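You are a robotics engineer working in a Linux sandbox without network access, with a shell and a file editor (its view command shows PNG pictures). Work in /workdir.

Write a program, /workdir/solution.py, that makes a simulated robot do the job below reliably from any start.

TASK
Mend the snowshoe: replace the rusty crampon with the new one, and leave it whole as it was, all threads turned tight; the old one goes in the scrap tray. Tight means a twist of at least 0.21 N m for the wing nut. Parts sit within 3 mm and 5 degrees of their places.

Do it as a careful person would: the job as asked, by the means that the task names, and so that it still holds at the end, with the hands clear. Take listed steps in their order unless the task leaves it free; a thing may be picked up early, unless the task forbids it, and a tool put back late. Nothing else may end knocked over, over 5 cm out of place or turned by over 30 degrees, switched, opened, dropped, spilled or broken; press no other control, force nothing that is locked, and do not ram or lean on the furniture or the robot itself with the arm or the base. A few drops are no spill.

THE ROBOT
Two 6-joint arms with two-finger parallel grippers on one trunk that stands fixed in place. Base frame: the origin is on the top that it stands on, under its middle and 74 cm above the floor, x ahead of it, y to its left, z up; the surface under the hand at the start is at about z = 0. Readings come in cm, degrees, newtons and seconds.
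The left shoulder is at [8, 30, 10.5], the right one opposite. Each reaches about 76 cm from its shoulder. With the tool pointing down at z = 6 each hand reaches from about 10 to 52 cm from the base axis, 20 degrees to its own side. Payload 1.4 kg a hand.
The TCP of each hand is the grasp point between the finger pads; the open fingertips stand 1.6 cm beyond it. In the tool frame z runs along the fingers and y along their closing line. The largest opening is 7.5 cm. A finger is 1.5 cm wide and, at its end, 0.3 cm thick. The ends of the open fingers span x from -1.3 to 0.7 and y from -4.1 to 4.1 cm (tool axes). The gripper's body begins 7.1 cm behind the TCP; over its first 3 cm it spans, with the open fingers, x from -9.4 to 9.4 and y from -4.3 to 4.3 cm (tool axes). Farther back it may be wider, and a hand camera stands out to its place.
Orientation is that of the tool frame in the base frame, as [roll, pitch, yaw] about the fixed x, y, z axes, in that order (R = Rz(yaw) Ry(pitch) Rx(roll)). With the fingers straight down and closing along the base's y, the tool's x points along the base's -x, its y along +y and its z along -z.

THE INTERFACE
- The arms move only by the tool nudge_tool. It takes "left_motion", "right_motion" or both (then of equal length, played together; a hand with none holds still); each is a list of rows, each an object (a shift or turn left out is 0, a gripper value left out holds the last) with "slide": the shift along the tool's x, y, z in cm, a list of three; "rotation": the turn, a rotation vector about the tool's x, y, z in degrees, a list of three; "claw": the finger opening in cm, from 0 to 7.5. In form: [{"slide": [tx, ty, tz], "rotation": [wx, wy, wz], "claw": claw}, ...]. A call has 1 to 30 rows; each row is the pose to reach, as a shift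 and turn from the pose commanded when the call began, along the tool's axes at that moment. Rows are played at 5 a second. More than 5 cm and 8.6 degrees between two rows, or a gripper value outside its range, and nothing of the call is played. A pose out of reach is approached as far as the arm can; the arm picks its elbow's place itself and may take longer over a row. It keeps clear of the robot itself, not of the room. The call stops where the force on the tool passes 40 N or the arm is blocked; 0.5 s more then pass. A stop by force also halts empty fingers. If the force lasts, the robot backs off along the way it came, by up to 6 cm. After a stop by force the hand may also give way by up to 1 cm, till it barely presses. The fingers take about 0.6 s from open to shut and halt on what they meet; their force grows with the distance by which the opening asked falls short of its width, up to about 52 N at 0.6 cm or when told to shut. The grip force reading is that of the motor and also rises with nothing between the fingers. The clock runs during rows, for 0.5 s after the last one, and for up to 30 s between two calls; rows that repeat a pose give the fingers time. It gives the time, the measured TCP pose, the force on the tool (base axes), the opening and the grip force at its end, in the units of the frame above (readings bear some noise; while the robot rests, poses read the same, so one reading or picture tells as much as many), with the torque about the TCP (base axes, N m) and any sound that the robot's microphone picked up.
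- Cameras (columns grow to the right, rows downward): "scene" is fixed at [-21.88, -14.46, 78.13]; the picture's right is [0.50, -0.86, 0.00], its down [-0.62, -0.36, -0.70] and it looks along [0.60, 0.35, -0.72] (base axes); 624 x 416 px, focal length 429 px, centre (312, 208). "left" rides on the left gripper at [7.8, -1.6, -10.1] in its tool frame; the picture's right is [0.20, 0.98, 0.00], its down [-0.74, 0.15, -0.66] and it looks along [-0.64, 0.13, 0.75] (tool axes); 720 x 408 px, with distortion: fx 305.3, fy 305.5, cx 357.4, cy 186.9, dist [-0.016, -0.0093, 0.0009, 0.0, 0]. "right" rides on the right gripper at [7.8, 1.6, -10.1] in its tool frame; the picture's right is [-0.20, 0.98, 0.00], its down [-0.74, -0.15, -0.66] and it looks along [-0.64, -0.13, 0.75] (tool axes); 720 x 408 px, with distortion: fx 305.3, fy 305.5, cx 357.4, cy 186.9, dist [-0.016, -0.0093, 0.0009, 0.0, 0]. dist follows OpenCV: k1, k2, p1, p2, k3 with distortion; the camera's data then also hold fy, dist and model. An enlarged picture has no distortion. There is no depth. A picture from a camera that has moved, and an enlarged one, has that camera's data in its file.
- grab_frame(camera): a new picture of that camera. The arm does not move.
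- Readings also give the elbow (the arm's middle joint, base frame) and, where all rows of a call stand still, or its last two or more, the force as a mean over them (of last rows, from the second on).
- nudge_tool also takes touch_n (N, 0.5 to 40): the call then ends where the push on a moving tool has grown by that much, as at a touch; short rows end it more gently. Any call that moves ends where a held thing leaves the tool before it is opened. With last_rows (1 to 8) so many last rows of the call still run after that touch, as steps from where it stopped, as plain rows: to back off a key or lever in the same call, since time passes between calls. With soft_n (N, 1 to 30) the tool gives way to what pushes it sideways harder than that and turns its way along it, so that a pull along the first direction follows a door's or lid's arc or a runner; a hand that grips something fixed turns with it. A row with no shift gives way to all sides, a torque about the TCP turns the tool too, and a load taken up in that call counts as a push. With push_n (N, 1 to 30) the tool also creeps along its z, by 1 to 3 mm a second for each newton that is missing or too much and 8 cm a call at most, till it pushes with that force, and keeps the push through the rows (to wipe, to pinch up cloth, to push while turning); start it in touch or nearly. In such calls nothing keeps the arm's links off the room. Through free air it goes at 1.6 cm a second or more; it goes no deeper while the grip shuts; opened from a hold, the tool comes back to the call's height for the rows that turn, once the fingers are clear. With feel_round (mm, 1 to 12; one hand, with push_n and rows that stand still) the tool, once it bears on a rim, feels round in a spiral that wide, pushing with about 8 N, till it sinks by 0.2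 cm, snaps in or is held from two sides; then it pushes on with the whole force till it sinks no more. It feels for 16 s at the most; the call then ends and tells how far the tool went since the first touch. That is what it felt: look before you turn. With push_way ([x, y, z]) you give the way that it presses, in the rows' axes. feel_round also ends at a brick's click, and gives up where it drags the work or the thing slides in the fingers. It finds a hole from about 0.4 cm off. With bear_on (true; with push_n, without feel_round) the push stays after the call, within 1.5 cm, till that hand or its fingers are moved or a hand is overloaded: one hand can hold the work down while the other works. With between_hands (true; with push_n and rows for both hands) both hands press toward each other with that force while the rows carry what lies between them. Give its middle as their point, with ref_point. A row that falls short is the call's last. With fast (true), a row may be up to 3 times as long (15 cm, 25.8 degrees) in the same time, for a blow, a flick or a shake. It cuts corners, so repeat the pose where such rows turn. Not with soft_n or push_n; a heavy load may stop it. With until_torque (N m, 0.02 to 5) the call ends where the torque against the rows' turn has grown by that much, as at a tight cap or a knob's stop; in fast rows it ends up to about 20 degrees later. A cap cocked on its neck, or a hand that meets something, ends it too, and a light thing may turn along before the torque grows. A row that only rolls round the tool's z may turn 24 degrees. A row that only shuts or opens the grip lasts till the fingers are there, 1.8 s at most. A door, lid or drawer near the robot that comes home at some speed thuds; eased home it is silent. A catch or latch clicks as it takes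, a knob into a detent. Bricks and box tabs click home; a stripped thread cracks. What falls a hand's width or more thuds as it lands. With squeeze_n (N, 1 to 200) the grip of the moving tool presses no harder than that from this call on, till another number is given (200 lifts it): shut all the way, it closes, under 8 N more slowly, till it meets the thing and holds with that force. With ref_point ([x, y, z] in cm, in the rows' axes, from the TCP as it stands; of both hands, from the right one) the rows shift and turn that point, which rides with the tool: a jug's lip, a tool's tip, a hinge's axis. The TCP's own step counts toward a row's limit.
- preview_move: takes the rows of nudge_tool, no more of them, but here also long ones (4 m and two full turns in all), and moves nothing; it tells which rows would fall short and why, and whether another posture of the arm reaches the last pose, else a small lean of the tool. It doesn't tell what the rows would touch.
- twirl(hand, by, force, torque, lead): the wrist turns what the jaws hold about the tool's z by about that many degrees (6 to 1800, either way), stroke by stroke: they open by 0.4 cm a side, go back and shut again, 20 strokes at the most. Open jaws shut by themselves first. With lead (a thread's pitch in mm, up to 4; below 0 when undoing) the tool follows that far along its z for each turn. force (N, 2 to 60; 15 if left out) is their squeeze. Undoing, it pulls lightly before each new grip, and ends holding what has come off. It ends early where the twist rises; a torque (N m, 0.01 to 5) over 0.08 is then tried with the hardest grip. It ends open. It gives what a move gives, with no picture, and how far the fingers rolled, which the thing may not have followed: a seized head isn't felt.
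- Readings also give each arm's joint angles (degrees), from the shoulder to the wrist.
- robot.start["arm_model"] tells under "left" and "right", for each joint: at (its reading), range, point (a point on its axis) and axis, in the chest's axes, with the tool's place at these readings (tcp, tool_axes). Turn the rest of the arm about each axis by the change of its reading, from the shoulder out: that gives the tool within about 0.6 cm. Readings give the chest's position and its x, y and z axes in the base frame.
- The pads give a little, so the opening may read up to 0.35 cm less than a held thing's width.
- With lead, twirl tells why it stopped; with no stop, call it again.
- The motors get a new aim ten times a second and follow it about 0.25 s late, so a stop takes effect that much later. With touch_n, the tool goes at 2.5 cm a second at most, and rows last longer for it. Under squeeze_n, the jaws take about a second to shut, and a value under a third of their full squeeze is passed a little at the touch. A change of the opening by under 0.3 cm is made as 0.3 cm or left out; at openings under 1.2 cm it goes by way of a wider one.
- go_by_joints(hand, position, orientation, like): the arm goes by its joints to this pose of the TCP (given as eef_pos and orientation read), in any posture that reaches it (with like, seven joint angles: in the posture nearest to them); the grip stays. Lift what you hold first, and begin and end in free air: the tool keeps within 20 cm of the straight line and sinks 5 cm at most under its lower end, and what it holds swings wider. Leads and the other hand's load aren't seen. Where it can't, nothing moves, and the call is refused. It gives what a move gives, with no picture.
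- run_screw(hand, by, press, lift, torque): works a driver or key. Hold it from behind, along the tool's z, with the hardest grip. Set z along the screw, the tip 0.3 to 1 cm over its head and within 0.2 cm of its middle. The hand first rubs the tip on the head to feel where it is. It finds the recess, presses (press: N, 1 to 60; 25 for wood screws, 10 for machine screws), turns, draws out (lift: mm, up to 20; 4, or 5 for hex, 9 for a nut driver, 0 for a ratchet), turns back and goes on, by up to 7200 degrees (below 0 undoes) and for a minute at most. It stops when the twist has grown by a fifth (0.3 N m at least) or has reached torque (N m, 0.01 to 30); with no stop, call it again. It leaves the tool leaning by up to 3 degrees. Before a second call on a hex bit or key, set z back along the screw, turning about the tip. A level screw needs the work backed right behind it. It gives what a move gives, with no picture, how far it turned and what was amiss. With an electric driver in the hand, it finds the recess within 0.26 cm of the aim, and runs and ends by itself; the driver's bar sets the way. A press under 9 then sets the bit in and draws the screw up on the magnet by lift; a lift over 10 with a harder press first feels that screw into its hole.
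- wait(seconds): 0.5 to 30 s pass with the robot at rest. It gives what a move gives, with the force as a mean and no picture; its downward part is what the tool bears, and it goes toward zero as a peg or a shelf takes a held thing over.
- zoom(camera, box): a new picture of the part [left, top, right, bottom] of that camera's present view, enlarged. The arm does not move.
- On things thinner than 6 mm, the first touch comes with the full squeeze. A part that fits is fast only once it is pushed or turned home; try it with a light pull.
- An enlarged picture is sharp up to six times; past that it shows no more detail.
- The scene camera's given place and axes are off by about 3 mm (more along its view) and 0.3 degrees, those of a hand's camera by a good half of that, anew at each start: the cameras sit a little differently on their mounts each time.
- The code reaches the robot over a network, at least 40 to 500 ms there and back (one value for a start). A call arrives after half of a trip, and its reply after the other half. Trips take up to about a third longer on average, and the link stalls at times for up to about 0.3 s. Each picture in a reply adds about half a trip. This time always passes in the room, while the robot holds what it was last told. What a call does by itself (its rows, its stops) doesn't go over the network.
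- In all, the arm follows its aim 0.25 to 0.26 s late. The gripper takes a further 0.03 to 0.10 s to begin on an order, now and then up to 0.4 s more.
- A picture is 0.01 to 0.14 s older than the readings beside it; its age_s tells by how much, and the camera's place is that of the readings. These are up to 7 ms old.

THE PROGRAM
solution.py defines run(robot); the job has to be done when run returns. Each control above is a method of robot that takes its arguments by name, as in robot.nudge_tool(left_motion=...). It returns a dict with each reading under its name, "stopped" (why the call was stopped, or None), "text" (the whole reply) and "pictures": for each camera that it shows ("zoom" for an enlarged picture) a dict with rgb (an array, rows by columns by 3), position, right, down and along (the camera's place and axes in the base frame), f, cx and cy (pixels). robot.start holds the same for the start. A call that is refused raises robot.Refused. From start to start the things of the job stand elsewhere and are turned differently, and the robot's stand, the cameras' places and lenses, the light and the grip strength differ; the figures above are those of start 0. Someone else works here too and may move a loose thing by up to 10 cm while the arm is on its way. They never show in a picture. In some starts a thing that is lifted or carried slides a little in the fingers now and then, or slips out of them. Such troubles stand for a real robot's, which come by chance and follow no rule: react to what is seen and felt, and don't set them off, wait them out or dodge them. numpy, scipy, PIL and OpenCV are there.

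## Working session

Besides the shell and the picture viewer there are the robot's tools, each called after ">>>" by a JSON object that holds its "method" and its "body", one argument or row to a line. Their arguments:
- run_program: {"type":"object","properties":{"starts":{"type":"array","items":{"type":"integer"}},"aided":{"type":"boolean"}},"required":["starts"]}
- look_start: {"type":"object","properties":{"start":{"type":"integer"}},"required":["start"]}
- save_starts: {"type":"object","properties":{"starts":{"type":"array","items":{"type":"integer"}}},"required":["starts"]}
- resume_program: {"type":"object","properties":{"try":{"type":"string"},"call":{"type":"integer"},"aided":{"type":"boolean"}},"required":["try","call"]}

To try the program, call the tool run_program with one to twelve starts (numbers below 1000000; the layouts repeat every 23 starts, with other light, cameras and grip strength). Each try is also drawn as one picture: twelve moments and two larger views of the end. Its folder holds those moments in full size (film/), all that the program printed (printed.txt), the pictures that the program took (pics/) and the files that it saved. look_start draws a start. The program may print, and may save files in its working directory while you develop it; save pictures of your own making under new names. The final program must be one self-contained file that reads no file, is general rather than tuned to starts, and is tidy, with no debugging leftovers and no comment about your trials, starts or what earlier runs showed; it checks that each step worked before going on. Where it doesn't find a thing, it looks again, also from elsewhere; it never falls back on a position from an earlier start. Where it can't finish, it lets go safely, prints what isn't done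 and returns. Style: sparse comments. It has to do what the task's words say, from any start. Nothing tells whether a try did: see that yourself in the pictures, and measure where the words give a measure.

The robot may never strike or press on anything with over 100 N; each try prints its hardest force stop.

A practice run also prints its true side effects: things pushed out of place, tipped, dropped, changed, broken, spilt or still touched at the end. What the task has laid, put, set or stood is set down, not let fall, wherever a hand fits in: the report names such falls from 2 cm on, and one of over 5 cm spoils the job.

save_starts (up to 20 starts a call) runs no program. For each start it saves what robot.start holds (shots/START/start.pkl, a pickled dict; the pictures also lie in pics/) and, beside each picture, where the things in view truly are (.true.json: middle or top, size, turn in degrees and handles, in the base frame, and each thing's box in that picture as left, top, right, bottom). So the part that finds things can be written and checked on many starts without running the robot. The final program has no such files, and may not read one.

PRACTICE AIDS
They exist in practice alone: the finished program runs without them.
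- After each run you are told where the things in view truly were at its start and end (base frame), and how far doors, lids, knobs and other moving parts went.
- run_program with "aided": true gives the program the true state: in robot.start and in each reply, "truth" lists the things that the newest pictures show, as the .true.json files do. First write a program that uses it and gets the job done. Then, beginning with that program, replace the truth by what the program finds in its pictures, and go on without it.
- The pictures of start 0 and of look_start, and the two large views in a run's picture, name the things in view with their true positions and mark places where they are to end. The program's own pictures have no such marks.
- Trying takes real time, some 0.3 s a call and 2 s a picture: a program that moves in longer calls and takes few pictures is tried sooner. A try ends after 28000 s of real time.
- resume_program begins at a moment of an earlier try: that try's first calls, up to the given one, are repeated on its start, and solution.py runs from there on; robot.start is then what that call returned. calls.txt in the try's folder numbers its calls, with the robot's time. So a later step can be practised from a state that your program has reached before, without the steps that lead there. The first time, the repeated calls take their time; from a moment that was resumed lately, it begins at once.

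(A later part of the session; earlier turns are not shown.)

```bash
cd /workdir; cat src/d_view.py src/e_arm.py
```

```text
# ---------------------------------------------------------------- pictures

class View:
    """An undistorted picture with its camera's pose."""

    def __init__(self, picture):
        self.f, self.centre = picture['f'], np.array([picture['cx'], picture['cy']], float)
        self.rgb = picture['rgb']
        if 'dist' in picture:
            given = np.array([[self.f, 0, picture['cx']], [0, picture['fy'], picture['cy']], [0, 0, 1]])
            plain = np.array([[self.f, 0, picture['cx']], [0, self.f, picture['cy']], [0, 0, 1]])
            self.rgb = cv2.undistort(self.rgb, given, np.array(picture['dist'], float), None, plain)
        axes = np.column_stack([picture['right'], picture['down'], picture['along']])
        self.frame = pose(picture['position'], Rotation.from_matrix(axes).as_matrix())
        self.size = np.array(self.rgb.shape[1::-1])
        logs = np.log(cv2.GaussianBlur(self.rgb.astype(np.float32), (0, 0), 0.8) + 14)
        red, green, blue = np.moveaxis(logs, 2, 0)
        self.look = np.dstack([red - green, green - blue, 0.5 * (logs.mean(2) - np.log(115))]).astype(np.float32)

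    def project(self, points):
        local = (np.asarray(points, float) - self.frame[:3, 3]) @ self.frame[:3, :3]
        return self.centre + self.f * local[..., :2] / np.maximum(local[..., 2:], 0.1)

    def rays(self, pixels):
        plane = (np.asarray(pixels, float) - self.centre) / self.f
        return unit(np.concatenate([plane, np.ones_like(plane[..., :1])], -1)) @ self.frame[:3, :3].T

    def on_level(self, pixels, z):
        rays = self.rays(pixels)
        return self.frame[:3, 3] + rays * (z - self.frame[2, 3]) / np.minimum(rays[..., 2:], -1e-3)

    def shows(self, pixels, margin=0):
        return np.all((pixels >= margin) & (pixels <= self.size - 1 - margin), axis=-1)


def pick(image, pixels):
    return cv2.remap(image, pixels[..., 0].astype(np.float32), pixels[..., 1].astype(np.float32),
                     cv2.INTER_LINEAR, borderMode=cv2.BORDER_REPLICATE)


class Outline:
    """The edges of some things as a view should show them, with the contrast expected across each."""

    def __init__(self, view, things, others=(), ground=ANY, anywhere=False):
        eye = view.frame[:3, 3]
        points, tangents, weights, inner = [], [], [], []
        for body, frame in things:
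            s = body.samples
            to_eye = apply(inv(frame), eye) - s[:, :3]
            front_a, front_b = (s[:, 6:9] * to_eye).sum(1) > 0, (s[:, 9:12] * to_eye).sum(1) > 0
            s = s[np.where(s[:, 12] > 0, front_a | front_b, front_a != front_b)]
            points.append(apply(frame, s[:, :3]))
            tangents.append(s[:, 3:6] @ frame[:3, :3].T)
            inner.append(s[:, 13].astype(int))
            weights.append(s[:, 14])
        points, tangents, weights, inner = map(np.concatenate, (points, tangents, weights, inner))
        pixels = view.project(points)
        distance = np.linalg.norm(points - eye, axis=1)
        scene = [*things, *others]
        along = (view.project(points + 0.01 * tangents) - pixels) * distance[:, None] / (0.01 * view.f)
        weights = weights * np.minimum(np.linalg.norm(along, axis=1), 1)
        normals = unit(along[:, ::-1] * (1, -1))
        keep = (view.shows(pixels, 4) | anywhere) & ((points - eye) @ view.frame[:3, 2] > 1)
        keep[keep] = cast(eye, unit(points[keep] - eye), scene)[0] > distance[keep] - 0.04
        points, pixels, normals, weights, inner = (v[keep] for v in (points, pixels, normals, weights, inner))
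        (depth_a, colour_a, face_a), (depth_b, colour_b, face_b) = (
            cast(eye, view.rays(pixels + side * normals), scene) for side in (-1.5, 1.5))
        colour_a[np.isinf(depth_a)] = colour_b[np.isinf(depth_b)] = ground
        colour_b = np.where(inner >= 0, inner, colour_b)
        known = (colour_a > CHROME) & (colour_b > CHROME) & (colour_a != colour_b)
        alike = (colour_a == colour_b) & (inner < 0)
        weights = weights * np.where(alike, 0.4 * ((face_a * face_b).sum(1) < 0.85), 1)
        contrast = unit(LOOKS[colour_b] - LOOKS[colour_a]) * known[:, None]
        keep = weights > 0.05
        self.points, self.pixels, self.normals, self.weights, self.contrast, self.known, self.alike = (
            v[keep] for v in (points, pixels, normals, weights, contrast, known, alike))

    def strength(self, steps):
        """How well colour steps (edge, ..., 3) across the edges agree with what is expected, from 0 to 1."""
        shape = (-1,) + (1,) * (steps.ndim - 2)
        size = np.linalg.norm(steps, axis=-1)
        signed = (steps * self.contrast.reshape(*shape, 3)).sum(-1)
        value = np.where(self.known.reshape(shape), np.maximum(1.4 * signed - 0.4 * size, 0), size)
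        return value / (value + 0.15)


def search(view, outline, moves, blur):
    """Scores the outline after each of the rigid moves; blur is the slack in pixels."""
    soft = cv2.GaussianBlur(view.look, (0, 0), blur)
    gx, gy = (cv2.Sobel(soft, cv2.CV_32F, *order) * blur / 3.2 for order in ((1, 0), (0, 1)))
    scores = []
    for chunk in np.array_split(np.asarray(moves), len(moves) // 400 + 1):
        points = np.einsum('mij,nj->nmi', chunk[:, :3, :3], outline.points) + chunk[:, :3, 3]
        pixels = view.project(points)
        nx, ny = outline.normals.T[:, :, None, None]
        dx, dy = pick(gx, pixels), pick(gy, pixels)
        value = outline.strength(dx * nx + dy * ny) - 0.7 * outline.strength(dy * nx - dx * ny)
        scores.append(outline.weights @ (value * view.shows(pixels)) / outline.weights.sum())
    return np.concatenate(scores)


def edge_profiles(view, outline, reach):
    """Edge strength along each normal, at its local peaks, and the offsets of those peaks in pixels."""
    offsets = np.arange(-reach - 3, reach + 4.0)
    line = outline.pixels[:, None] + offsets[:, None] * outline.normals[:, None]
    side = outline.normals[:, None, ::-1] * (1, -1)
    values = sum(pick(view.look, line + k * side) for k in (-1.5, 0, 1.5)) / 3
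    value = outline.strength(0.5 * (values[:, 3:-1] + values[:, 4:] - values[:, 1:-3] - values[:, :-4]))
    value *= view.shows(line[:, 2:-2], 2)
    before, here, after = value[:, :-2], value[:, 1:-1], value[:, 2:]
    peak = (here > before) & (here >= after)
    shift = 0.5 * (before - after) / np.minimum(before - 2 * here + after, -1e-6)
    return here * peak, offsets[3:-3] + shift * peak


Fit = namedtuple('Fit', 'frame share spread')


def fit(view, parts, frame, slack, others=(), ground=ANY, reaches=(10, 5, 3)):
    """Refines the pose of a rigid group of parts by their edges.

    slack gives the prior's spread along and about the group's own axes. Returns the pose, the share of edges
    that were found where it puts them, and the pose's covariance.
    """
    prior, stiffness = frame, np.diag(1 / np.square(slack))
    for reach in reaches:
        outline = Outline(view, [(body, frame @ place) for body, place in parts], others, ground)
        counted = outline.weights * ~outline.alike
        if counted.sum() < 8:
            return Fit(prior, 0.0, np.linalg.inv(stiffness))
        local = apply(inv(frame), outline.points)
        slopes = np.transpose([((view.project(apply(frame @ nudge(step * 0.01), local)) - outline.pixels)
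                                * outline.normals).sum(1) / 0.01 for step in np.eye(6)])
        peaks, offsets = edge_profiles(view, outline, reach)
        away = inv(prior) @ frame
        away = np.r_[away[:3, 3], turn_vector(away)]
        step = np.zeros(6)
        for width in np.geomspace(reach * 0.6, max(0.8, reach * 0.2), 8):
            miss = offsets - (slopes @ step)[:, None]
            pull = peaks ** 2 * np.exp(-0.5 * (miss / width) ** 2)
            pull /= pull.sum(1, keepdims=True) + 0.03
            weights = 0.25 * outline.weights * pull.sum(1)
            target = (pull * offsets).sum(1) / np.maximum(pull.sum(1), 1e-9)
            spread = np.linalg.inv(slopes.T @ (slopes * weights[:, None]) + stiffness)
            step = spread @ (slopes.T @ (weights * target) - stiffness @ away)
        frame = frame @ nudge(step)
    found = (peaks * (np.abs(offsets - (slopes @ step)[:, None]) < 1.5)).max(1) > 0.25
    return Fit(frame, float(counted @ found / counted.sum()), spread)


def catch(view, parts, frame, steps, blur, others=(), ground=ANY):
    """The best of some steps (along and about the group's own axes) from a rough pose."""
    outline = Outline(view, [(body, frame @ place) for body, place in parts], others, ground)
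    if len(outline.points) < 8:
        return frame
    moved = np.tile(np.eye(4), (len(steps), 1, 1))
    moved[:, :3, :3], moved[:, :3, 3] = turn(steps[:, 3:]), steps[:, :3]
    return frame @ moved[search(view, outline, frame @ moved @ inv(frame), blur).argmax()]


# ---------------------------------------------------------------- arms

JOINTS = [0, 1, 3, 4, 5, 6]
JOINT_MARGINS = np.array([5, 5, 12, 3.5, 5, 6])
FINGERTIP = 1.43
CLOSE_BOX = [130, 0, 590, 260]
WIDE_BOX = [40, 0, 680, 362]
# Spread of the unseen errors: joint zeros, finger place, base shift and yaw, shoulder and elbow sag.
ERROR_SPREAD = np.array([2.0] * 6 + [0.15] * 3 + [0.7, 0.7, 0.3, 0.7] + [1.0] * 2)
ERROR_DRIFT = np.array([0.04, 0.02, 0.02, 0.04, 0.04, 0.06] + [0.002] * 3 + [0.04, 0.04, 0.03, 0.04] + [0.0] * 2)
FINGER_BALLS = np.array([(0, 0.1, 0.75, 0.7), (-1.1, 0.4, -1.4, 1.7), (-1, 0.9, -4.5, 2.0), (-4.2, 0.9, -5.2, 2.0)])
HAND_BALLS = np.array([(x, s * y, z, r) for s in (-1, 1) for x, y, z, r in (
    (-4.4, 3.2, -9, 3.6), (-7.5, 2, -9, 2.5), (1, 1.5, -11, 2.5), (8, 1, -11, 3.0))])


class Unfinished(Exception):
    """A step could not be done."""


def hand_pose(position, heading):
    """Fingers down, the camera looking toward heading."""
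    return pose(position, turn((0, 0, heading)) @ np.diag([-1.0, 1, -1]))


def heading_of(tool):
    return np.degrees(np.arctan2(-tool[1, 0], -tool[0, 0]))


def wobbled(poses, angle, fade=True):
    """The poses leaning round in a cone about their origins, which shakes off the joints' friction."""
    sizes = np.linspace(angle, 0 if fade else angle, len(poses))
    phases = np.arange(len(poses)) * np.pi / 3
    return [shifted(frame, size * np.array([0, 0, 0, np.cos(phase), np.sin(phase), np.cos(phase + 0.8)]))
            for frame, size, phase in zip(poses, sizes, phases)]


class Arm:
    """One arm, moved in true coordinates through a running estimate of its motors' errors."""

    def __init__(self, robot, side):
        self.robot, self.side, self.reply = robot, side, robot.start
        model = robot.start['arm_model'][side]
        chest = np.array(robot.start['chest position'], float)
        self.zero = np.array(model['at'])[JOINTS]
        self.limits = np.array(model['range'])[JOINTS]
        self.axes = unit(np.array(model['axis'])[JOINTS])
        self.points = np.array(model['point'])[JOINTS] + chest
        self.rest = pose(model['tcp'] + chest, Rotation.from_matrix(np.transpose(model['tool_axes'])).as_matrix())
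        self.error, self.spread = np.zeros(len(ERROR_SPREAD)), np.diag(ERROR_SPREAD ** 2)
        self.command = self.read
        view = View(robot.start['pictures'][side])
        view.frame = inv(self.read) @ view.frame
        offset = fit(view, fingers(self.gap), pose(), [0.2] * 3 + [0.1] * 3, reaches=(10, 6, 3, 3)).frame
        self.mount = inv(offset) @ view.frame

    @property
    def read(self):
        angles = self.reply[self.side + '_orientation']
        return pose(self.reply[self.side + '_eef_pos'], Rotation.from_euler('xyz', angles, degrees=True).as_matrix())

    @property
    def joints(self):
        return np.array(self.reply[self.side + '_joint angles'])[JOINTS]

    @property
    def gap(self):
        return self.reply[self.side + '_finger_gap']

    @property
    def tool(self):
        return shifted(self.read, self.error_terms(self.joints) @ self.error)

    @property
    def goal(self):
        return shifted(self.command, self.error_terms(self.joints) @ self.error)

    def bearing(self, frame):
        x, y = frame[:2, 3] - self.points[0, :2]
        return np.degrees(np.arctan2(y, x))

    def chain(self, joints):
        """The tool's pose, its slopes by each joint, and a point on each joint's axis."""
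        frame, axes, points = np.eye(4), [], []
        for axis, point, axes_turn in zip(self.axes, self.points, turn(self.axes * (joints - self.zero)[:, None])):
            axes.append(frame[:3, :3] @ axis)
            points.append(apply(frame, point))
            frame = frame @ pose(point - axes_turn @ point, axes_turn)
        frame, axes, points = frame @ self.rest, np.array(axes), np.array(points)
        return frame, np.vstack([np.radians(np.cross(axes, frame[:3, 3] - points)).T, axes.T]), points

    def solve(self, target, joints=None):
        """Joint angles that reach the pose, or None."""
        if joints is None:
            joints = np.array([-self.bearing(target), 25, 73, 82, 90, wrap(heading_of(target) - self.bearing(target))])
        for _ in range(15):
            frame, slopes, _ = self.chain(joints)
            miss = difference(target, frame)
            if np.abs(miss).max() < 0.03:
                return joints
            step = np.linalg.solve(slopes.T @ slopes + 1e-4 * np.eye(6), slopes.T @ miss)
            joints = joints + step * min(1, 30 / np.abs(step).max())
        return None

    def posture(self, target):
        """Joint angles well within their ranges that truly reach the pose, or None."""
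        joints = self.solve(target)
        if joints is not None:
            joints = self.solve(shifted(target, -self.error_terms(joints) @ self.error), joints)
        if joints is not None and np.all(np.abs(joints - self.limits.mean(1))
                                         < np.ptp(self.limits, axis=1) / 2 - JOINT_MARGINS):
            return joints
        return None

    def leaned(self, target, most=40):
        """The pose with the fingertips leaning outward just enough to be reached."""
        axis = turn((0, 0, self.bearing(target)))[:, 1]
        for lean in (0, 2, 5, 9, 14, 20, 26, 33, 40):
            trial = shifted(target, (0, 0, 0, *-lean * axis))
            if lean <= most and self.posture(trial) is not None:
                return trial
        return target

    def balls(self, joints, extra=np.zeros((0, 4))):
        """Balls that cover the arm, its hand and what else is given in the tool's frame."""
        frame, _, points = self.chain(joints)
        links = np.vstack([np.linspace(a, b, 5) for a, b in zip(points[1:4], points[[2, 3, 5]])])
        finger = FINGER_BALLS + (0, self.gap / 2, 0, 0)
        hand = np.vstack([HAND_BALLS, finger, finger * (1, -1, 1, 1), extra])
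        return np.vstack([np.c_[links, np.full(len(links), 4.5)], np.c_[apply(frame, hand[:, :3]), hand[:, 3]]])

    def shape(self):
        """Solids that cover the arm as it stands."""
        frame, _, points = self.chain(self.joints)
        links = make_block(points[0, 0] + (-4, 4), points[0, 1] + (-10.5, 10.5), (0, 1))
        for a, b in zip([points[0] * (1, 1, 0), *points[1:4]], [points[0] + (0, 0, 7), *points[[2, 3, 5]]]):
            links.rod([(a - 3 * unit(b - a), 4.7), (b + 3 * unit(b - a), 4.7)], ANY, 8, False)
        return [(links, pose()), (HAND, frame), *fingers(self.gap, frame)]

    def error_terms(self, joints):
        frame, slopes, points = self.chain(joints)
        terms = np.zeros((6, len(ERROR_SPREAD)))
        terms[:, :6], terms[:3, 6:9], terms[:3, 9:12] = slopes, frame[:3, :3], np.eye(3)
        terms[:, 12] = *np.radians(np.cross((0, 0, 1), frame[:3, 3] - (30, 12, 0))), 0, 0, 1
        terms[:, 13:] = slopes[:, 1:3] * np.linalg.norm((points[4] - points[1:3])[:, :2], axis=1) / 30
        return terms

    def learn(self, view, known, seen):
        """Takes in that a thing seen at one pose is known to stand at another, and corrects the view."""
        terms = self.error_terms(self.joints)
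        tool = known @ inv(seen.frame) @ view.tool
        lever = np.kron(np.eye(2), known[:3, :3])
        lever[:3, 3:] = np.radians(np.cross(known[:3, :3].T, tool[:3, 3] - known[:3, 3])).T
        noise = lever @ seen.spread @ lever.T + np.diag(np.repeat([0.02, 0.06], 3) ** 2)
        news = difference(tool, self.tool)
        self.spread += np.diag(ERROR_DRIFT ** 2)
        self.spread[9:13, 9:13] += np.diag(np.square([*news[:3], news[5]]))
        gain = self.spread @ terms.T @ np.linalg.inv(terms @ self.spread @ terms.T + noise)
        self.error += gain @ news
        self.spread -= gain @ terms @ self.spread
        view.tool, view.frame = self.tool, self.tool @ self.mount

    def look(self, box=CLOSE_BOX):
        view = View(self.robot.zoom(camera=self.side, box=box)['pictures']['zoom'])
        view.tool, view.frame = self.tool, self.tool @ self.mount
        return view

    def send(self, commands, claws=None, **options):
        """Plays poses as the motors read them. Returns why it stopped early."""
        last, steps = self.command, []
        for command, claw in zip(commands, claws if isinstance(claws, list) else [claws] * len(commands)):
            steps += [(part, claw) for part in line(last, command, 4.8, 24 if options.get('fast') else 8.4)]
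            last = command
        for first in range(0, len(steps), 30):
            rows = []
            for command, claw in steps[first:first + 30]:
                step = inv(self.command) @ command
                rows.append({'slide': step[:3, 3].tolist(), 'rotation': turn_vector(step).tolist()})
                if claw is not None:
                    rows[-1]['claw'] = float(claw)
            self.reply = self.robot.nudge_tool(**{self.side + '_motion': rows}, **options)
            lag = difference(self.read, command)
            short = 'out of reach' in self.reply['text'] or norm(lag[:3]) > 2.5 or norm(lag[3:]) > 15
            stopped = self.reply['stopped'] or ('it fell short' if short else None)
            self.command = self.read if stopped else command
            if stopped:
                return stopped
        return None

    def play(self, poses, claws=None, **options):
        """Runs through true poses, with one opening or one for each pose."""
        joints, commands = self.joints, []
        for target in poses:
            solved = self.solve(target, joints)
            joints = joints if solved is None else solved
            commands.append(shifted(target, -self.error_terms(joints) @ self.error))
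        return self.send(commands, claws, **options)

    def go(self, target, claw=None, step=2.0, **options):
        return self.play(line(self.goal, target, step), claw, **options)

    def settle(self, target, claw=None, within=0.1):
        target = self.leaned(target, 14)
        for _ in range(3):
            stopped = self.play(line(self.goal, target) + wobbled([target] * 19, 2.0), claw)
            self.command = self.read
            if stopped or distance(self.tool, target) < within:
                break
        return stopped

    def grip(self, claw, **options):
        return self.send([self.command], claw, **options)

    def route(self, goal, obstacles, extra):
        """The joint path to a posture that keeps best clear of the obstacles, and the least room on it."""
        def rate(*stops):
            legs = [np.linspace(a, b, int(np.ceil(np.abs((b - a) / (4, 4, 5, 6, 6, 16)).max())) + 1)[1:]
                    for a, b in zip(stops, stops[1:])]
            path = np.vstack([stops[0], *legs])
            room = obstacles(np.array([self.balls(joints, extra) for joints in path]))
            wanted = np.minimum(np.minimum(room[0] + 0.5 * np.arange(len(path)),
                                           room[-1] + 0.5 * np.arange(len(path))[::-1]), 3.0)
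            return np.sum(np.maximum(wanted - room, 0) ** 2), path, (room - np.minimum(wanted, 0)).min()

        start = self.joints
        best = rate(start, goal)
        draws = np.random.default_rng(0)
        for attempt in range(150):
            if best[0] < 0.5 + 0.02 * attempt:
                break
            bends = [start + (goal - start) * share for share in draws.uniform(0, 0.5, 2) + (0, 0.5)]
            change = draws.normal(0, 1, 6) * (8, 12, 10, 0, 0, 0) * (1 + attempt / 60) + (0, -10, -5, 0, 0, 0)
            change[3] = -change[1] - change[2]
            low, high = self.limits.T + np.outer((1, -1), JOINT_MARGINS)
            trial = rate(start, *np.clip(bends + change, low, high), goal)
            if trial[0] + 0.02 * len(trial[1]) < best[0] + 0.02 * len(best[1]):
                best = trial
        return best[1:]
```

```bash
cd /workdir; cat src/f_find.py src/g_job.py
```

```text
# ---------------------------------------------------------------- finding things

TABLE_AREA = ((0, 85), (-50, 85))
Pattern = namedtuple('Pattern', 'body colour inside outside cell yaws')


def border(half_x, half_y, z, step):
    points = grid(np.linspace(-half_x, half_x, round(2 * half_x / step) + 1),
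                  np.linspace(-half_y, half_y, round(2 * half_y / step) + 1), [z])
    return points[(np.abs(points[:, :2]) > (half_x - 1e-6, half_y - 1e-6)).any(1)]


def frame_points(scale):
    ends = zip(FRAME_LOOP, np.roll(FRAME_LOOP, 1, 0))
    points = np.vstack([np.linspace(a, b, int(norm(b - a) / 1.5) + 1, endpoint=False) for a, b in ends])
    return (points - (-5.5, 0, 0)) * (1 + scale / 21, 1 + scale / 6.6, 1) + (-5.5, 0, 0)


def leaflet_points(xs, shares):
    return np.array([(x, -9.65 + 13.45 * max(share, 0) + 30 * min(share, 0), 26.5 * max(share, 0))
                     for x in xs for share in shares])


SHOE_PATTERN = Pattern(SHOE, BLUE, frame_points(0), np.vstack([frame_points(-2.5), frame_points(2.5)])[::2], 0.5,
                       np.arange(0, 360, 3))
TRAY_PATTERN = Pattern(TRAY, RED, np.vstack([border(7.3, 5.3, 3, 2), grid(span(5, 2.5), span(3, 3), [1.5])]),
                       border(10, 8, 3, 2), 0.5, np.arange(0, 180, 6))
NEW_PATTERN = Pattern(NEW, GREY, grid(span(4.5, 1.5), span(1.8, 1.8), [0.5]), border(7.2, 4.5, 0.5, 1.5), 0.5,
                      np.arange(0, 180, 9))
LEAFLET_PATTERN = Pattern(LEAFLET, GREY, leaflet_points(span(19.5, 3.9), np.linspace(0.05, 0.95, 7)),
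                          np.vstack([leaflet_points((-23, 23), np.linspace(0.05, 0.95, 14)),
                                     leaflet_points(span(20, 2.5), (-0.06, 1.07))]), 1.0, np.arange(-180, 0, 3))


def tinted(view, colour):
    red_green, green_blue, brightness = np.moveaxis(view.look, 2, 0)
    if colour == BLUE:
        return (red_green < -0.25) & (brightness > -0.7)
    if colour == RED:
        return (red_green > 0.65) & (green_blue < 0.4)
    if colour == RUST:
        return (red_green > 0.32) & (green_blue < 0.55)
    if colour == YELLOW:
        return (green_blue > 0.85) & (red_green < 0.45)
    return (np.abs(red_green) < 0.14) & (green_blue < 0.27) & (brightness > -0.3)


def hidden(view, things, step=4):
    """Which pixels the things cover."""
    columns, rows = (np.arange(step / 2, size, step) for size in view.size)
    depth = cast(view.frame[:3, 3], view.rays(grid(rows, columns)[:, ::-1]), things)[0]
    covered = np.isfinite(depth).reshape(len(rows), len(columns)).astype(np.uint8)
    return cv2.resize(cv2.dilate(covered, np.ones((3, 3))), tuple(view.size), interpolation=cv2.INTER_NEAREST) > 0


def spots(view, pattern, z, things, area=TABLE_AREA, count=4):
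    """The poses at height z where a pattern's colour fits best, with their scores, best first."""
    evidence = np.where(hidden(view, things), 0, np.where(tinted(view, pattern.colour), 1, -1)).astype(np.float32)
    evidence = cv2.GaussianBlur(evidence, (0, 0), 1.0)
    points = np.vstack([pattern.inside, pattern.outside])
    weights = np.repeat([1 / len(pattern.inside), -1 / len(pattern.outside)],
                        [len(pattern.inside), len(pattern.outside)]) / 2
    pad = int(np.linalg.norm(points[:, :2], axis=1).max() / pattern.cell) + 2
    xs, ys = (np.arange(low - pad * pattern.cell, high + pad * pattern.cell, pattern.cell) for low, high in area)
    levels = np.round(points[:, 2] * 2) / 2
    maps = {}
    for level in np.unique(levels):
        cells = grid(xs, ys, [z + level]).reshape(len(xs), len(ys), 3)
        pixels = view.project(cells)
        maps[level] = pick(evidence, pixels) * view.shows(pixels) * ((cells - view.frame[:3, 3]) @ view.frame[:3, 2] > 1)
    scores = np.zeros((len(pattern.yaws), len(xs) - 2 * pad, len(ys) - 2 * pad), np.float32)
    for score, yaw in zip(scores, pattern.yaws):
        offsets = np.round(apply(flat(0, 0, 0, yaw), points)[:, :2] / pattern.cell).astype(int) + pad
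        for (i, j), level, weight in zip(offsets, levels, weights):
            score += np.float32(weight) * maps[level][i:i + score.shape[0], j:j + score.shape[1]]
    found = []
    for _ in range(count):
        k, i, j = np.unravel_index(scores.argmax(), scores.shape)
        found.append((flat(xs[i + pad], ys[j + pad], z, pattern.yaws[k]), float(scores[k, i, j])))
        similar = np.abs(wrap(pattern.yaws - pattern.yaws[k])) < 40
        scores[similar, max(i - 6, 0):i + 7, max(j - 6, 0):j + 7] = -1
    return found


def confirm(view, parts, guess, things, reach, angle, slack):
    """Fits the edges of parts that stand level, from a rough pose."""
    step = norm(guess[:3, 3] - view.frame[:3, 3]) / view.f * 3
    steps = grid(span(reach, max(step, reach / 12)), span(reach, max(step, reach / 12)), [0], [0], [0], span(angle, 3))
    guess = catch(view, parts, guess, steps, 3, things, WOOD)
    return fit(view, parts, guess, slack, things, WOOD, (10, 6, 4, 3))


# ---------------------------------------------------------------- the job

NUT_SEAT = CRAMPON_THICK + BAR_THICK
NUT_PITCH = 0.1
NUT_FREE = 1.36
KNOB_TOP = 2.55
CARRY_Z = 3.1
CLEAR_Z = 6.0
SWING = 110


class Lost(Unfinished):
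    """A part is not where it was thought to be."""


class Part:
    """A loose part. place is its pose in the room, or in the tool's frame while an arm holds it."""

    def __init__(self, name, body, width, opening, grip_z, headings, size, place=None):
        self.name, self.body, self.width, self.opening = name, body, width, opening
        self.grip_z, self.headings, self.size = grip_z, headings, size
        self.place, self.arm = place, None

    def hand(self, heading, place=None):
        return (self.place if place is None else place) @ hand_pose((0, 0, self.grip_z), heading)

    def balls(self):
        """Balls that cover the part."""
        radius = min(self.size[1:]) / 2 + 0.2
        points = grid(*[np.linspace(radius - half, half - radius, int(half / radius) + 1) if half > radius else [0]
                        for half in np.divide(self.size[:2], 2)], [radius - 0.2])
        return np.c_[apply(self.place, points), np.full(len(points), radius)]


def crampon(name, body, place=None):
    return Part(name, body, 5.4, 7.0, 0.33 + FINGERTIP, (0, 180), (10.8, 5.4, 2.1), place)


class Job:
    def __init__(self, robot):
        self.robot = robot
        self.left, self.right = Arm(robot, 'left'), Arm(robot, 'right')
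        self.shoe = self.tray = None
        self.leaflets, self.parts, self.seated = [], [], []

    def on_shoe(self, x, y, z, yaw=0.0):
        return self.shoe @ flat(x, y, z, yaw)

    def height(self, frame):
        return frame[2, 3] - PLATE_Z

    def held(self, arm):
        return next((part for part in self.parts if part.arm is arm), None)

    # -------- seeing

    def shoe_parts(self):
        return [(SHOE, pose())] + [(STUD, pose((x, 0, 0))) for x in STUDS]

    def scenery(self, arm, view, without=(), shoe=True):
        """What may hide a thing from a hand's camera."""
        things = fingers(arm.gap, view.tool)
        things += [(body, self.shoe @ place) for body, place in self.shoe_parts() if shoe]
        return things + [(part.body, view.tool @ part.place if part.arm else part.place) for part in self.parts
                         if part.place is not None and part.arm in (None, arm) and part not in without]

    def register(self, arm, rough=False):
        """Takes a picture and sets the arm's estimate right by the snowshoe in it."""
        view = arm.look()
        parts = self.shoe_parts() + [(part.body, inv(self.shoe) @ part.place) for part in self.seated]
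        others = self.scenery(arm, view, self.seated, shoe=False)
        seen = None if rough else fit(view, parts, self.shoe, [0.3, 0.3, 0.3, 1, 1, 1], others, reaches=(12, 6, 3))
        if rough or seen.share < 0.7:
            pivot = pose(view.on_level(view.size / 2, PLATE_Z), view.frame[:3, :3])
            steps = grid(span(2.4, 0.15), span(2.4, 0.15), [0], [0], [0], span(3, 3))
            about = [(body, inv(pivot) @ self.shoe @ place) for body, place in parts]
            guess = catch(view, about, pivot, steps, 5, others) @ inv(pivot) @ self.shoe
            seen = fit(view, parts, guess, [1, 1, 1, 4, 4, 4], others, reaches=(18, 12, 8, 5, 3))
        view.registered = seen.share > 0.65
        if view.registered:
            arm.learn(view, self.shoe, seen)
        return view

    def see_standing(self, arm, view, part, reach=0.3, angle=12):
        """Refines the pose of a part that stands level. Returns the share of its edges that were found."""
        others = self.scenery(arm, view, [part])
        steps = grid(span(reach, 0.1), span(reach, 0.1), [0], [0], [0], span(angle, 4))
        guess = catch(view, [(part.body, pose())], part.place, steps, 2.5, others)
        seen = fit(view, [(part.body, pose())], guess, [0.3, 0.3, 0.03, 0.3, 0.3, 8], others, reaches=(6, 4, 3))
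        if seen.share > 0.6:
            part.place = levelled(seen.frame, part.place[2, 3])
        return seen.share

    def see_on_table(self, arm, part):
        """Refines the pose of a part on the table, and the arm's estimate by that it lies level."""
        view = arm.look(WIDE_BOX if self.height(arm.tool) > -3 else CLOSE_BOX)
        others, alone = self.scenery(arm, view, [part]), [(part.body, pose())]
        steps = grid(span(2.0, 0.2), span(2.0, 0.2), [0], [0], [0], span(9, 3))
        guess = catch(view, alone, part.place, steps, 3.5, others, WOOD)
        seen = fit(view, alone, guess, [1, 1, 0.7, 3, 3, 8], others, WOOD, (12, 8, 5, 3))
        if seen.share < 0.65:
            raise Lost(f'the {part.name} is not where it was')
        z, from_tool = part.place[2, 3], inv(view.tool) @ seen.frame
        free = np.diag([30.0, 30, 0, 0, 0, 30]) ** 2
        arm.learn(view, levelled(seen.frame, z), seen._replace(spread=seen.spread + free))
        part.place = levelled(arm.tool @ from_tool, z)

    def see_on_stud(self, view, nut, x, low=-0.15, high=0.15):
        """Measures how high a nut sits on its stud and how it is turned."""
        others, alone = self.scenery(self.left, view, [nut]), [(NUT, pose())]
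        place = view.tool @ nut.place if nut.arm else nut.place
        guess = self.on_shoe(x, 0, self.height(place), yaw_of(inv(self.shoe) @ place))
        steps = grid([0], [0], np.arange(low, high + 0.01, 0.05), [0], [0], span(24, 3))
        guess = catch(view, alone, guess, steps, 2, others)
        return fit(view, alone, guess, [0.03, 0.03, 0.3, 0.5, 0.5, 10], others, reaches=(6, 4, 3))

    def see_in_hand(self, arm, view, part):
        """Refines how a part sits in the fingers."""
        others, about = self.scenery(arm, view, [part]), [(part.body, part.place)]
        seen = fit(view, about, view.tool, [0.1, 0.05, 0.06, 0.7, 2, 1], others, reaches=(6, 4, 3))
        if seen.share < 0.7:
            steps = grid(span(0.6, 0.1), [0], span(0.6, 0.1), [0], span(15, 3), [0])
            guess = catch(view, about, view.tool, steps, 2.5, others)
            wider = fit(view, about, guess, [0.3, 0.05, 0.3, 1, 5, 2], others, reaches=(8, 5, 3, 3))
            seen = max(seen, wider, key=lambda found: found.share)
        if seen.share > 0.5:
            part.place = inv(view.tool) @ seen.frame @ part.place
        return seen.share

    # -------- moving

    def obstacles(self, arm):
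        things = [(SHOE, self.shoe), (CRADLE, self.shoe), (MAST, pose())]
        things += [(STUD, self.on_shoe(x, 0, 0)) for x in STUDS] + [(LEAFLET, place) for place in self.leaflets]
        things += [(TRAY, self.tray)] * (self.tray is not None)
        things += [(part.body, part.place) for part in self.parts if part.place is not None and not part.arm]
        other = self.right if arm is self.left else self.left
        others = other.balls(other.joints)

        def room(balls):
            apart = np.linalg.norm(balls[..., None, :3] - others[:, :3], axis=-1) - balls[..., None, 3] - others[:, 3]
            above = (balls[..., 2] - balls[..., 3]).min(-1) + 1
            return np.min([clearance(balls, things), apart.min((-2, -1)), above], axis=0)
        return room

    def travel(self, arm, target, claw=None):
        """Goes through free air to a pose, leaning as much as the reach needs."""
        goal, part = arm.posture(arm.leaned(target)), self.held(arm)
        if goal is None:
            raise Unfinished(f'a place is out of reach of the {arm.side} arm')
        path, room = arm.route(goal, self.obstacles(arm), part.balls() if part else np.zeros((0, 4)))
        if room < -1:
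            raise Unfinished(f'the {arm.side} arm has no clear way')
        bias = difference(arm.read, arm.chain(arm.joints)[0])
        commands = [shifted(arm.chain(joints)[0], bias) for joints in path[1:]] or [arm.command]
        stopped = arm.send(commands, claw, fast=True)
        self.check_hold(arm)
        if stopped:
            raise Unfinished(f'the {arm.side} arm was stopped on its way: {stopped}')

    def check_hold(self, arm):
        part = self.held(arm)
        if part and arm.gap < part.width - 0.7:
            part.place, part.arm = arm.tool @ part.place, None
            raise Lost(f'the {part.name} left the fingers')

    def shut(self, arm, part):
        arm.grip(0, squeeze_n=30)
        for _ in range(2):
            if arm.reply[arm.side + '_gripper_force'] < 15:
                arm.grip(0)
        if abs(arm.gap - part.width + 0.1) > 0.3:
            arm.grip(part.opening)
            raise Lost(f'the fingers missed the {part.name}')
        held = inv(arm.tool) @ part.place
        held[1, 3] = 0
        part.place, part.arm = held, arm
        if part in self.seated:
            self.seated.remove(part)

    def release(self, arm, part, place=None):
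        part.place, part.arm = arm.tool @ part.place if place is None else place, None
        arm.grip(part.width + 0.9)

    def lift(self, arm, rise, claw=None, wobble=0.0):
        poses = [arm.leaned(step) for step in line(arm.goal, raised(arm.goal, rise), 0.25 if wobble else 1)]
        arm.play(wobbled(poses, wobble), claw)
        self.check_hold(arm)

    def take_from_shoe(self, part, heading):
        """Grips a part that lies on the snowshoe and lifts it clear."""
        arm = self.left
        rise = part.size[2] + FINGERTIP + 0.6 - part.grip_z
        hover = max(rise, PLATE_Z + KNOB_TOP + FINGERTIP + 0.4 - part.hand(heading)[2, 3])
        self.travel(arm, raised(part.hand(heading), hover + 0.5), part.opening)
        for height in (hover, rise):
            arm.settle(raised(part.hand(heading), height), within=0.2)
            if self.see_standing(arm, self.register(arm), part) < 0.6:
                raise Lost(f'the {part.name} is not where it was')
        arm.play(wobbled(line(arm.goal, part.hand(heading), 0.25) + [part.hand(heading)] * 6, 1.5))
        self.shut(arm, part)
        self.see_in_hand(arm, self.register(arm), part)
        self.lift(arm, CARRY_Z - self.height(arm.tool @ part.place), wobble=1.0)

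    def line_up(self, part, target, within):
        """Brings a held part to a pose over the snowshoe, by sight."""
        arm = self.left
        for attempt in range(4):
            arm.settle(target @ inv(part.place), within=max(within, 0.07))
            self.check_hold(arm)
            view = self.register(arm)
            self.see_in_hand(arm, view, part)
            miss = difference(view.tool @ part.place, target)
            if norm(miss[:2]) + np.radians(abs(miss[5])) * part.size[0] / 3 < within and norm(miss[3:5]) < 1.5:
                break

    def carry_over(self, part, target):
        self.travel(self.left, levelled(target, PLATE_Z + CARRY_Z + 0.2) @ inv(part.place))

    def park(self, part, spot):
        """Sets a held part down on the deck."""
        arm = self.left
        self.carry_over(part, spot)
        self.line_up(part, raised(spot, 1.6), 0.3)
        down = spot @ inv(part.place)
        arm.play(wobbled(line(arm.goal, raised(down, -0.1), 0.25) + [raised(down, -0.1)] * 4, 1.0))
        self.check_hold(arm)
        self.release(arm, part, levelled(arm.tool @ part.place, spot[2, 3]))
        self.lift(arm, KNOB_TOP + FINGERTIP + 0.8 - self.height(arm.tool))
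        if self.see_standing(arm, self.register(arm), part) < 0.6:
            raise Lost(f'the {part.name} does not stand where it was put')

    def thread_on(self, part, seat):
        """Lowers a held part over the studs down to its seat, and lets go."""
        arm = self.left
        above = levelled(seat, PLATE_Z + STUD_TOP + 0.3)
        self.carry_over(part, seat)
        for attempt in range(6):
            self.line_up(part, above, 0.06)
            entered = raised(above, -0.3 - min(0.7, STUD_TOP - self.height(seat))) @ inv(part.place)
            arm.play(wobbled(line(arm.goal, entered, 0.07) + [entered] * 6, 1.0, fade=False) + [entered])
            self.check_hold(arm)
            view = self.register(arm)
            self.see_in_hand(arm, view, part)
            now = view.tool @ part.place
            if self.height(now) < STUD_TOP - 0.35 and tilt_of(now) < 4:
                break
            self.lift(arm, 1.2)
        else:
            raise Unfinished(f'the {part.name} does not go over the studs')
        home = raised(seat, -0.12) @ inv(part.place)
        arm.play(wobbled(line(arm.goal, home, 0.12) + [home] * 8, 1.0))
        self.release(arm, part, seat)
        self.lift(arm, max(KNOB_TOP, self.height(seat) + part.size[2]) + FINGERTIP + 0.5 - self.height(arm.tool))

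    # -------- wing nuts

    def stroke_start(self, nut, way):
        """The hand's pose on the wings from which it can turn the farthest, and how far that is."""
        ahead = self.left.bearing(nut.place)
        start = (way * (yaw_of(nut.place) + 90 - ahead) + SWING) % 180 - SWING
        return hand_pose(nut.place[:3, 3] + (0, 0, nut.grip_z), ahead + way * start), SWING - 10 - start

    def over_nut(self, nut, x, way):
        """Swings the open fingers round to a nut's wings and measures the nut."""
        arm = self.left
        for attempt in range(3):
            hand, _ = self.stroke_start(nut, way)
            hover = raised(hand, max(KNOB_TOP + FINGERTIP + 0.6 - self.height(hand), 0))
            if distance(arm.tool, hover) > 2.5:
                self.travel(arm, raised(hover, CLEAR_Z - self.height(hover)), 5.0)
            start = raised(arm.goal, max(hover[2, 3] - arm.goal[2, 3], 0))
            angle = wrap(heading_of(hover) - arm.bearing(hover)) - wrap(heading_of(start) - arm.bearing(hover))
            swing = [shifted(hover, (0, 0, 0, 0, 0, -a)) for a in np.linspace(angle, 0, int(abs(angle) / 20) + 2)]
            arm.play([start] + swing, [nut.opening] + [5.0] * len(swing), fast=True)
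            view = self.register(arm)
            seen = self.see_on_stud(view, nut, x, -0.15 - 0.3 * attempt, 0.15 + 0.3 * attempt)
            if seen.share > 0.6:
                nut.place = self.on_shoe(x, 0, self.height(seen.frame), yaw_of(inv(self.shoe) @ seen.frame))
                miss = difference(self.stroke_start(nut, way)[0], view.tool)
                if abs(miss[5]) < 25:
                    return
        raise Lost('a wing nut is not seen on its stud')

    def grip_nut(self, nut, x, way):
        """Takes a nut by its wings. Returns how far the hand can turn it."""
        arm = self.left
        self.over_nut(nut, x, way)
        hand, angle = self.stroke_start(nut, way)
        if norm(difference(arm.tool, hand)[:2]) > 0.25:
            arm.settle(pose((*hand[:2, 3], arm.goal[2, 3]), hand[:3, :3]), within=0.15)
        arm.play([pose((*hand[:2, 3], arm.goal[2, 3]), hand[:3, :3]), raised(hand, 0.1)], nut.opening)
        self.shut(arm, nut)
        return angle

    def twist(self, nut, x, angle, step, press=0.0, **options):
        arm = self.left
        start = arm.tool
        axis = self.on_shoe(x, 0, 0)
        poses = [axis @ flat(0, 0, a / 360 * NUT_PITCH - press, a) @ inv(axis) @ start
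                 for a in np.linspace(0, angle, int(np.ceil(abs(angle) / step)) + 1)[1:]]
        return arm.play(poses, **options)

    def leave_nut(self, nut, x, height):
        place = self.left.tool @ nut.place
        self.release(self.left, nut, self.on_shoe(x, 0, height, yaw_of(inv(self.shoe) @ place)))

    def unscrew(self, nut, x):
        """Turns a nut off its stud and lifts it clear."""
        arm = self.left
        for _ in range(30):
            angle = self.grip_nut(nut, x, 1)
            height = self.height(arm.tool @ nut.place) + angle / 360 * NUT_PITCH
            self.twist(nut, x, angle, 15, fast=True)
            if height > NUT_FREE - 0.07:
                low = arm.goal
                arm.go(raised(low, 0.8), step=0.3)
                seen = self.see_on_stud(self.register(arm), nut, x, -0.4, 0.2)
                if seen.share > 0.5 and self.height(seen.frame) > NUT_FREE + 0.2:
                    self.lift(arm, CARRY_Z - self.height(seen.frame), wobble=1.0)
                    return
                arm.go(low, step=0.4)
            self.leave_nut(nut, x, min(height, NUT_FREE))
        raise Unfinished('a wing nut does not come off')
```

```bash
cd /workdir; cat dbg.py e10.py e11.py lib.py t9.py ed.py
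```

```text
import pickle, time, functools
np.set_printoptions(precision=2,suppress=True,linewidth=190)
LOG=open('log.txt','w',buffering=1)
def log(*a): print(*a,file=LOG)
def short(a):
    r=a.reply; h=a.side
    return f"t={r.get('clock')} F={r[h+'_contact_force']} T={r[h+'_ft_torque']} gap={r[h+'_finger_gap']} g={r[h+'_gripper_force']} roll={r[h+'_joint angles'][6]}"
def extra(r):
    return [l for l in r['text'].split('\n') if not l.startswith(('left_','right_','chest','clock','stops so far','left joints','right joints','stopped in'))]
def p6(T): return np.r_[T[:3,3],turn_vector(T)]
def true_shoe(robot):
    o=[t for t in robot.start['truth'] if t['name']=='snowshoe'][0]
    return flat(*o['centre'][:2],7.8,o['yaw'])@pose((5.42,0,0))
CALLS=[0]; DEPTH=[0]; VIEWS=[]
def watch(J):
    def out(*a): log(f'{CALLS[0]:4d}'+' '*DEPTH[0],*a)
    def rel(T): return T if J.shoe is None else inv(J.shoe)@T
    def wrapm(obj,name,after=None,quiet=False):
        f=getattr(obj,name)
        def g(*a,**k):
            if not quiet: out(name,*[x.name for x in a if isinstance(x,Part)],*[x.side for x in a if isinstance(x,Arm) and x.side=='right'],*[round(x,2) for x in a if isinstance(x,(int,float))])
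            DEPTH[0]+=1
            try: r=f(*a,**k)
            except Unfinished as e:
                out('!!',name,repr(e)); raise
            finally: DEPTH[0]-=1
            if after: after(r,*a,**k)
            return r
        setattr(obj,name,g)
    class Counter:
        def __init__(s,r): s.r=r
        def __getattr__(s,n):
            f=getattr(s.r,n)
            if n in('start','Refused'): return f
            def g(**k): CALLS[0]+=1; return f(**k)
            return g
    J.robot=Counter(J.robot)
    for A in (J.left,J.right):
        A.robot=J.robot
        def sent(r,c,*a,A=A,**k):
            T=rel(A.tool); out('.',A.side[0],len(c),'at',T[:3,3],round(heading_of(T)),'lag',difference(A.tool,A.goal),short(A),r or '',extra(A.reply) or '')
        wrapm(A,'send',sent,True)
        def learn(v,known,seen,f=A.learn,A=A):
            d=difference(known@inv(seen.frame)@v.tool,v.tool); f(v,known,seen); out('learn',round(seen.share,2),d,'left',difference(A.tool,v.tool)[:3])
        A.learn=learn
        def look(*a,f=A.look,A=A,**k):
            v=f(*a,**k); VIEWS.append((CALLS[0],A.side,v)); return v
        A.look=look
        wrapm(A,'route',lambda r,*a:out('route',len(r[0]),round(r[1],1)),True)
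    def keep(v,arm):
        pickle.dump(dict(call=CALLS[0],index=len(VIEWS)-1,frame=v.frame,tool=v.tool,gap=arm.gap,shoe=J.shoe,parts=[(p.name,p.place,p.arm and p.arm.side) for p in J.parts]),STATES); STATES.flush()
    STATES=open('states.pkl','wb')
    wrapm(J,'register',lambda v,arm,*a,**k:(v.registered or out('!! not registered'),keep(v,arm)),True)
    wrapm(J,'see_standing',lambda r,arm,v,p,*a,**k:out('standing',round(r,2),p6(rel(p.place))),True)
    wrapm(J,'see_on_table',lambda r,arm,p,*a,**k:(out('on table',p6(p.place)),keep(VIEWS[-1][2],arm)),True)
    wrapm(J,'see_on_stud',lambda r,*a,**k:out('on stud',round(r.share,2),p6(rel(r.frame))),True)
    wrapm(J,'see_in_hand',lambda r,arm,v,p,**k:(out('in hand',round(r,2),p6(p.place@p.hand(round(heading_of(inv(p.place))/90)*90,pose())),'->',p6(rel(v.tool@p.place))),keep(v,arm)),True)
    for n in dir(Job):
        if n in 'travel shut release lift take_from_shoe take_from_table line_up park thread_on unscrew screw_on tighten twist scrap relay find recover set_down survey'.split(): wrapm(J,n)
def run(robot):
    J=Job(robot); L=J.left; S=J.shoe=true_shoe(robot); watch(J)
    old=crampon('rusty crampon',OLD,S); bar=Part('clamp bar',BAR,1.58,3.4,1.0+FINGERTIP,(0,90,180,270),(9.2,2.1,2.25),J.on_shoe(0,0,.3))
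    nuts=[Part('wing nut',NUT,3.0,3.9,2.75,(90,270),(3.0,1.73,2.48),J.on_shoe(x,0,NUT_SEAT)) for x in STUDS]
    J.parts=[old,bar,*nuts]; J.seated=[old,bar]
    J.lift(L,2)
    az=L.bearing(S)
    for h in (0,70,-70):
        J.travel(L,hand_pose(apply(S,(0,0,7)),az+h),5); J.register(L,h==0)
    for nut,x,y in zip(nuts,STUDS,(-2.4,2.4)):
        J.unscrew(nut,x)
        J.park(nut,J.on_shoe(-9.3,y,DECK_Z,90-heading_of(inv(nut.place))))
    J.take_from_shoe(bar,90); J.park(bar,J.on_shoe(-19.5,0,DECK_Z))
    J.take_from_shoe(old,0)
    J.thread_on(old,S); print(J.see_standing(L,J.register(L),old),p6(inv(S)@old.place)); J.seated=[old]
    J.take_from_shoe(bar,90); J.thread_on(bar,J.on_shoe(0,0,.3)); print(J.see_standing(L,J.register(L),bar),p6(inv(S)@bar.place)); J.seated=[old,bar]
    for nut,x in zip(nuts,STUDS):
        J.take_from_shoe(nut,90 if abs(wrap(yaw_of(nut.place)+90-L.bearing(S)))<90 else 270)
        J.thread_on(nut,J.on_shoe(x,0,NUT_FREE,90-heading_of(inv(nut.place))))
        J.over_nut(nut,x,-1)
def run(robot):
    J=Job(robot); L=J.left; S=J.shoe=true_shoe(robot); watch(J)
    old=crampon('rusty crampon',OLD,S); bar=Part('clamp bar',BAR,1.58,3.4,1.0+FINGERTIP,(0,90,180,270),(9.2,2.1,2.25),J.on_shoe(0,0,.3))
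    nuts=[Part('wing nut',NUT,3.0,3.9,2.75,(90,270),(3.0,1.73,2.48),J.on_shoe(x,0,NUT_SEAT)) for x in STUDS]
    J.parts=[old,bar,*nuts]; J.seated=[old,bar]
    J.lift(L,2)
    az=L.bearing(S)
    for h in (0,70,-70):
        J.travel(L,hand_pose(apply(S,(0,0,7)),az+h),5); J.register(L,h==0)
    nut,x=nuts[0],STUDS[0]
    def steps(n,d):
        start=L.tool; axis=J.on_shoe(x,0,0)
        for k in range(1,n+1):
            L.play([axis@flat(0,0,0,k*d)@inv(axis)@start])
            s=J.see_on_stud(J.register(L),nut,x) if k%3==0 else None
            print('cmd',k*d,'tool',round(difference(L.tool,start)[5],1),'nut',s and round(yaw_of(inv(S)@s.frame),1),short(L),extra(L.reply) or '')
    J.grip_nut(nut,x,1); print(short(L)); steps(9,2); J.twist(nut,x,20,4); print('back',J.twist(nut,x,-60,4,until_torque=.15),short(L),round(yaw_of(inv(S)@L.tool@nut.place),1)); L.grip(0,squeeze_n=50); steps(21,-3)
    J.leave_nut(nut,x,.8); J.lift(L,2.4)
    nut,x=nuts[1],STUDS[1]
    J.grip_nut(nut,x,1); J.twist(nut,x,40,4)
    for tq,st in ((.1,8),(.25,4),(.25,8),(.4,2)):
        print('back',tq,st,J.twist(nut,x,-70,st,until_torque=tq),short(L),extra(L.reply))
        s=J.see_on_stud(J.register(L),nut,x); print('  nut',round(yaw_of(inv(S)@s.frame),1),round(yaw_of(inv(S)@L.tool@nut.place),1)); J.twist(nut,x,40,4)
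    J.leave_nut(nut,x,.8); J.lift(L,2.4)
import glob
exec(''.join(open(f).read() for f in sorted(glob.glob('/workdir/src/*.py')) if not f.endswith('z_run.py')))
import json,pickle,time
from dev import load,save
np.set_printoptions(precision=2,suppress=True,linewidth=170)
def toolpose(r,h='left'):
    return pose(r[h+'_eef_pos'],Rotation.from_euler('xyz',r[h+'_orientation'],degrees=True).as_matrix())
def truth(i):
    t={}
    for c in ('scene','left','right'):
        for o in json.load(open(f'/workdir/shots/{i}/pics/000_{c}.true.json'))['things']:
            if 'centre' in o and o['centre'] not in [q['centre'] for q in t.get(o['name'],[])]: t.setdefault(o['name'],[]).append(o)
    return t
def trueS(i):
    t=truth(i); o=t['snowshoe'][0]; return flat(*o['centre'][:2],7.8,o['yaw'])@pose((5.42,0,0))
def start(i): return pickle.load(open(f'/workdir/shots/{i}/start.pkl','rb'))
def overlay(view,things,others=(),k=1,ground=ANY,im=None,col=None):
    o=Outline(view,things,others,ground)
    if im is None: im=cv2.resize(view.rgb,None,fx=k,fy=k,interpolation=cv2.INTER_CUBIC)
    for p,kn,al in zip(o.pixels,o.known,o.alike):
        q=(p+0.5)*k-0.5
        cv2.circle(im,(int(q[0]*16),int(q[1]*16)),14,col or ((0,255,0) if kn else (255,0,255) if al else (0,255,255)),-1,cv2.LINE_AA,4)
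    return im
def states(run):
    f=open(f'/workdir/runs/{run}/states.pkl','rb'); out={}
    while True:
        try: s=pickle.load(f); out[s['call']]=s
        except EOFError: return out
def getview(run,call,st=None):
    from PIL import Image
    fs=sorted(glob.glob(f'/workdir/runs/{run}/pics/*_zoom.json'),key=lambda f:int(f.split('/')[-1].split('_')[0]))
    ss=states(run); f=fs[ss[call].get('index',sorted(ss).index(call))]
    j=json.load(open(f))
    j['rgb']=np.array(Image.open(f[:-4]+'png').convert('RGB'))
    v=View(j); v.given=v.frame
    if st is not None: v.frame,v.tool=st['frame'],st['tool']
    return v
BODY={'rusty crampon':OLD,'new crampon':NEW,'clamp bar':BAR,'wing nut':NUT}
def things_of(st):
    S=st['shoe']
    return [(SHOE,S)]+[(STUD,S@pose((x,0,0))) for x in STUDS]+[(BODY[n],st['tool']@p if a else p) for n,p,a in st['parts'] if p is not None]
def show(run,*calls,k=1,cols=2,out='/workdir/v/a.png',plain=False):
    ss=states(run); ims=[]
    for c in calls:
        st=ss.get(c); v=getview(run,c,st)
        ims.append(overlay(v,things_of(st),fingers(st['gap'],st['tool']),k) if st and not plain else cv2.resize(v.rgb,None,fx=k,fy=k))
    save(out,*ims,cols=cols)
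from lib import *
import sys
class R: pass
for i in range(23):
    r=R(); r.start=s=start(i); v=View(s['pictures']['scene']); t=truth(i); S=trueS(i)
    arms=[Arm(r,h) for h in ('left','right')]
    things=[(MAST,pose())]+arms[0].shape()+arms[1].shape()
    def P(n): o=[o for o in t[n] if o['yaw']!=45][0]; return flat(*o['centre'][:2],0,o['yaw'])
    out=f'{i:2d}'
    for name,pat,z,T,per in (('shoe',SHOE_PATTERN,7.8,S,360),('leaf',LEAFLET_PATTERN,0,P('leaflet'),360),('tray',TRAY_PATTERN,0,P('scrap tray'),180),('new',NEW_PATTERN,0,P('crampon'),180)):
        t0=time.time()
        f=spots(v,pat,z,things+([(SHOE,S)] if name!='shoe' else [])+([(LEAFLET,P('leaflet'))] if name=='new' else []))
        e=[(round(sc,2),round(distance(F,T),1),round(wrap(yaw_of(F)-yaw_of(T),per))) for F,sc in f]
        out+=f' | {name} {e[0]} {e[1][0]}'+('' if e[0][1]<3 else ' BAD'+str([k for k in range(4) if e[k][1]<3]))
        if i==0: print(name,time.time()-t0)
    print(out)
def sub(f,*pairs):
    s=open('/workdir/'+f).read()
    for a,b in zip(pairs[::2],pairs[1::2]):
        assert s.count(a)==1,(f,s.count(a),a)
        s=s.replace(a,b)
    open('/workdir/'+f,'w').write(s)
def between(f,a,b,new):
    s=open('/workdir/'+f).read()
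    assert s.count(a)==1,(f,s.count(a),a)
    i=s.index(a); j=s.index(b,i+len(a)) if b else len(s)
    open('/workdir/'+f,'w').write(s[:i]+new+s[j:])
```

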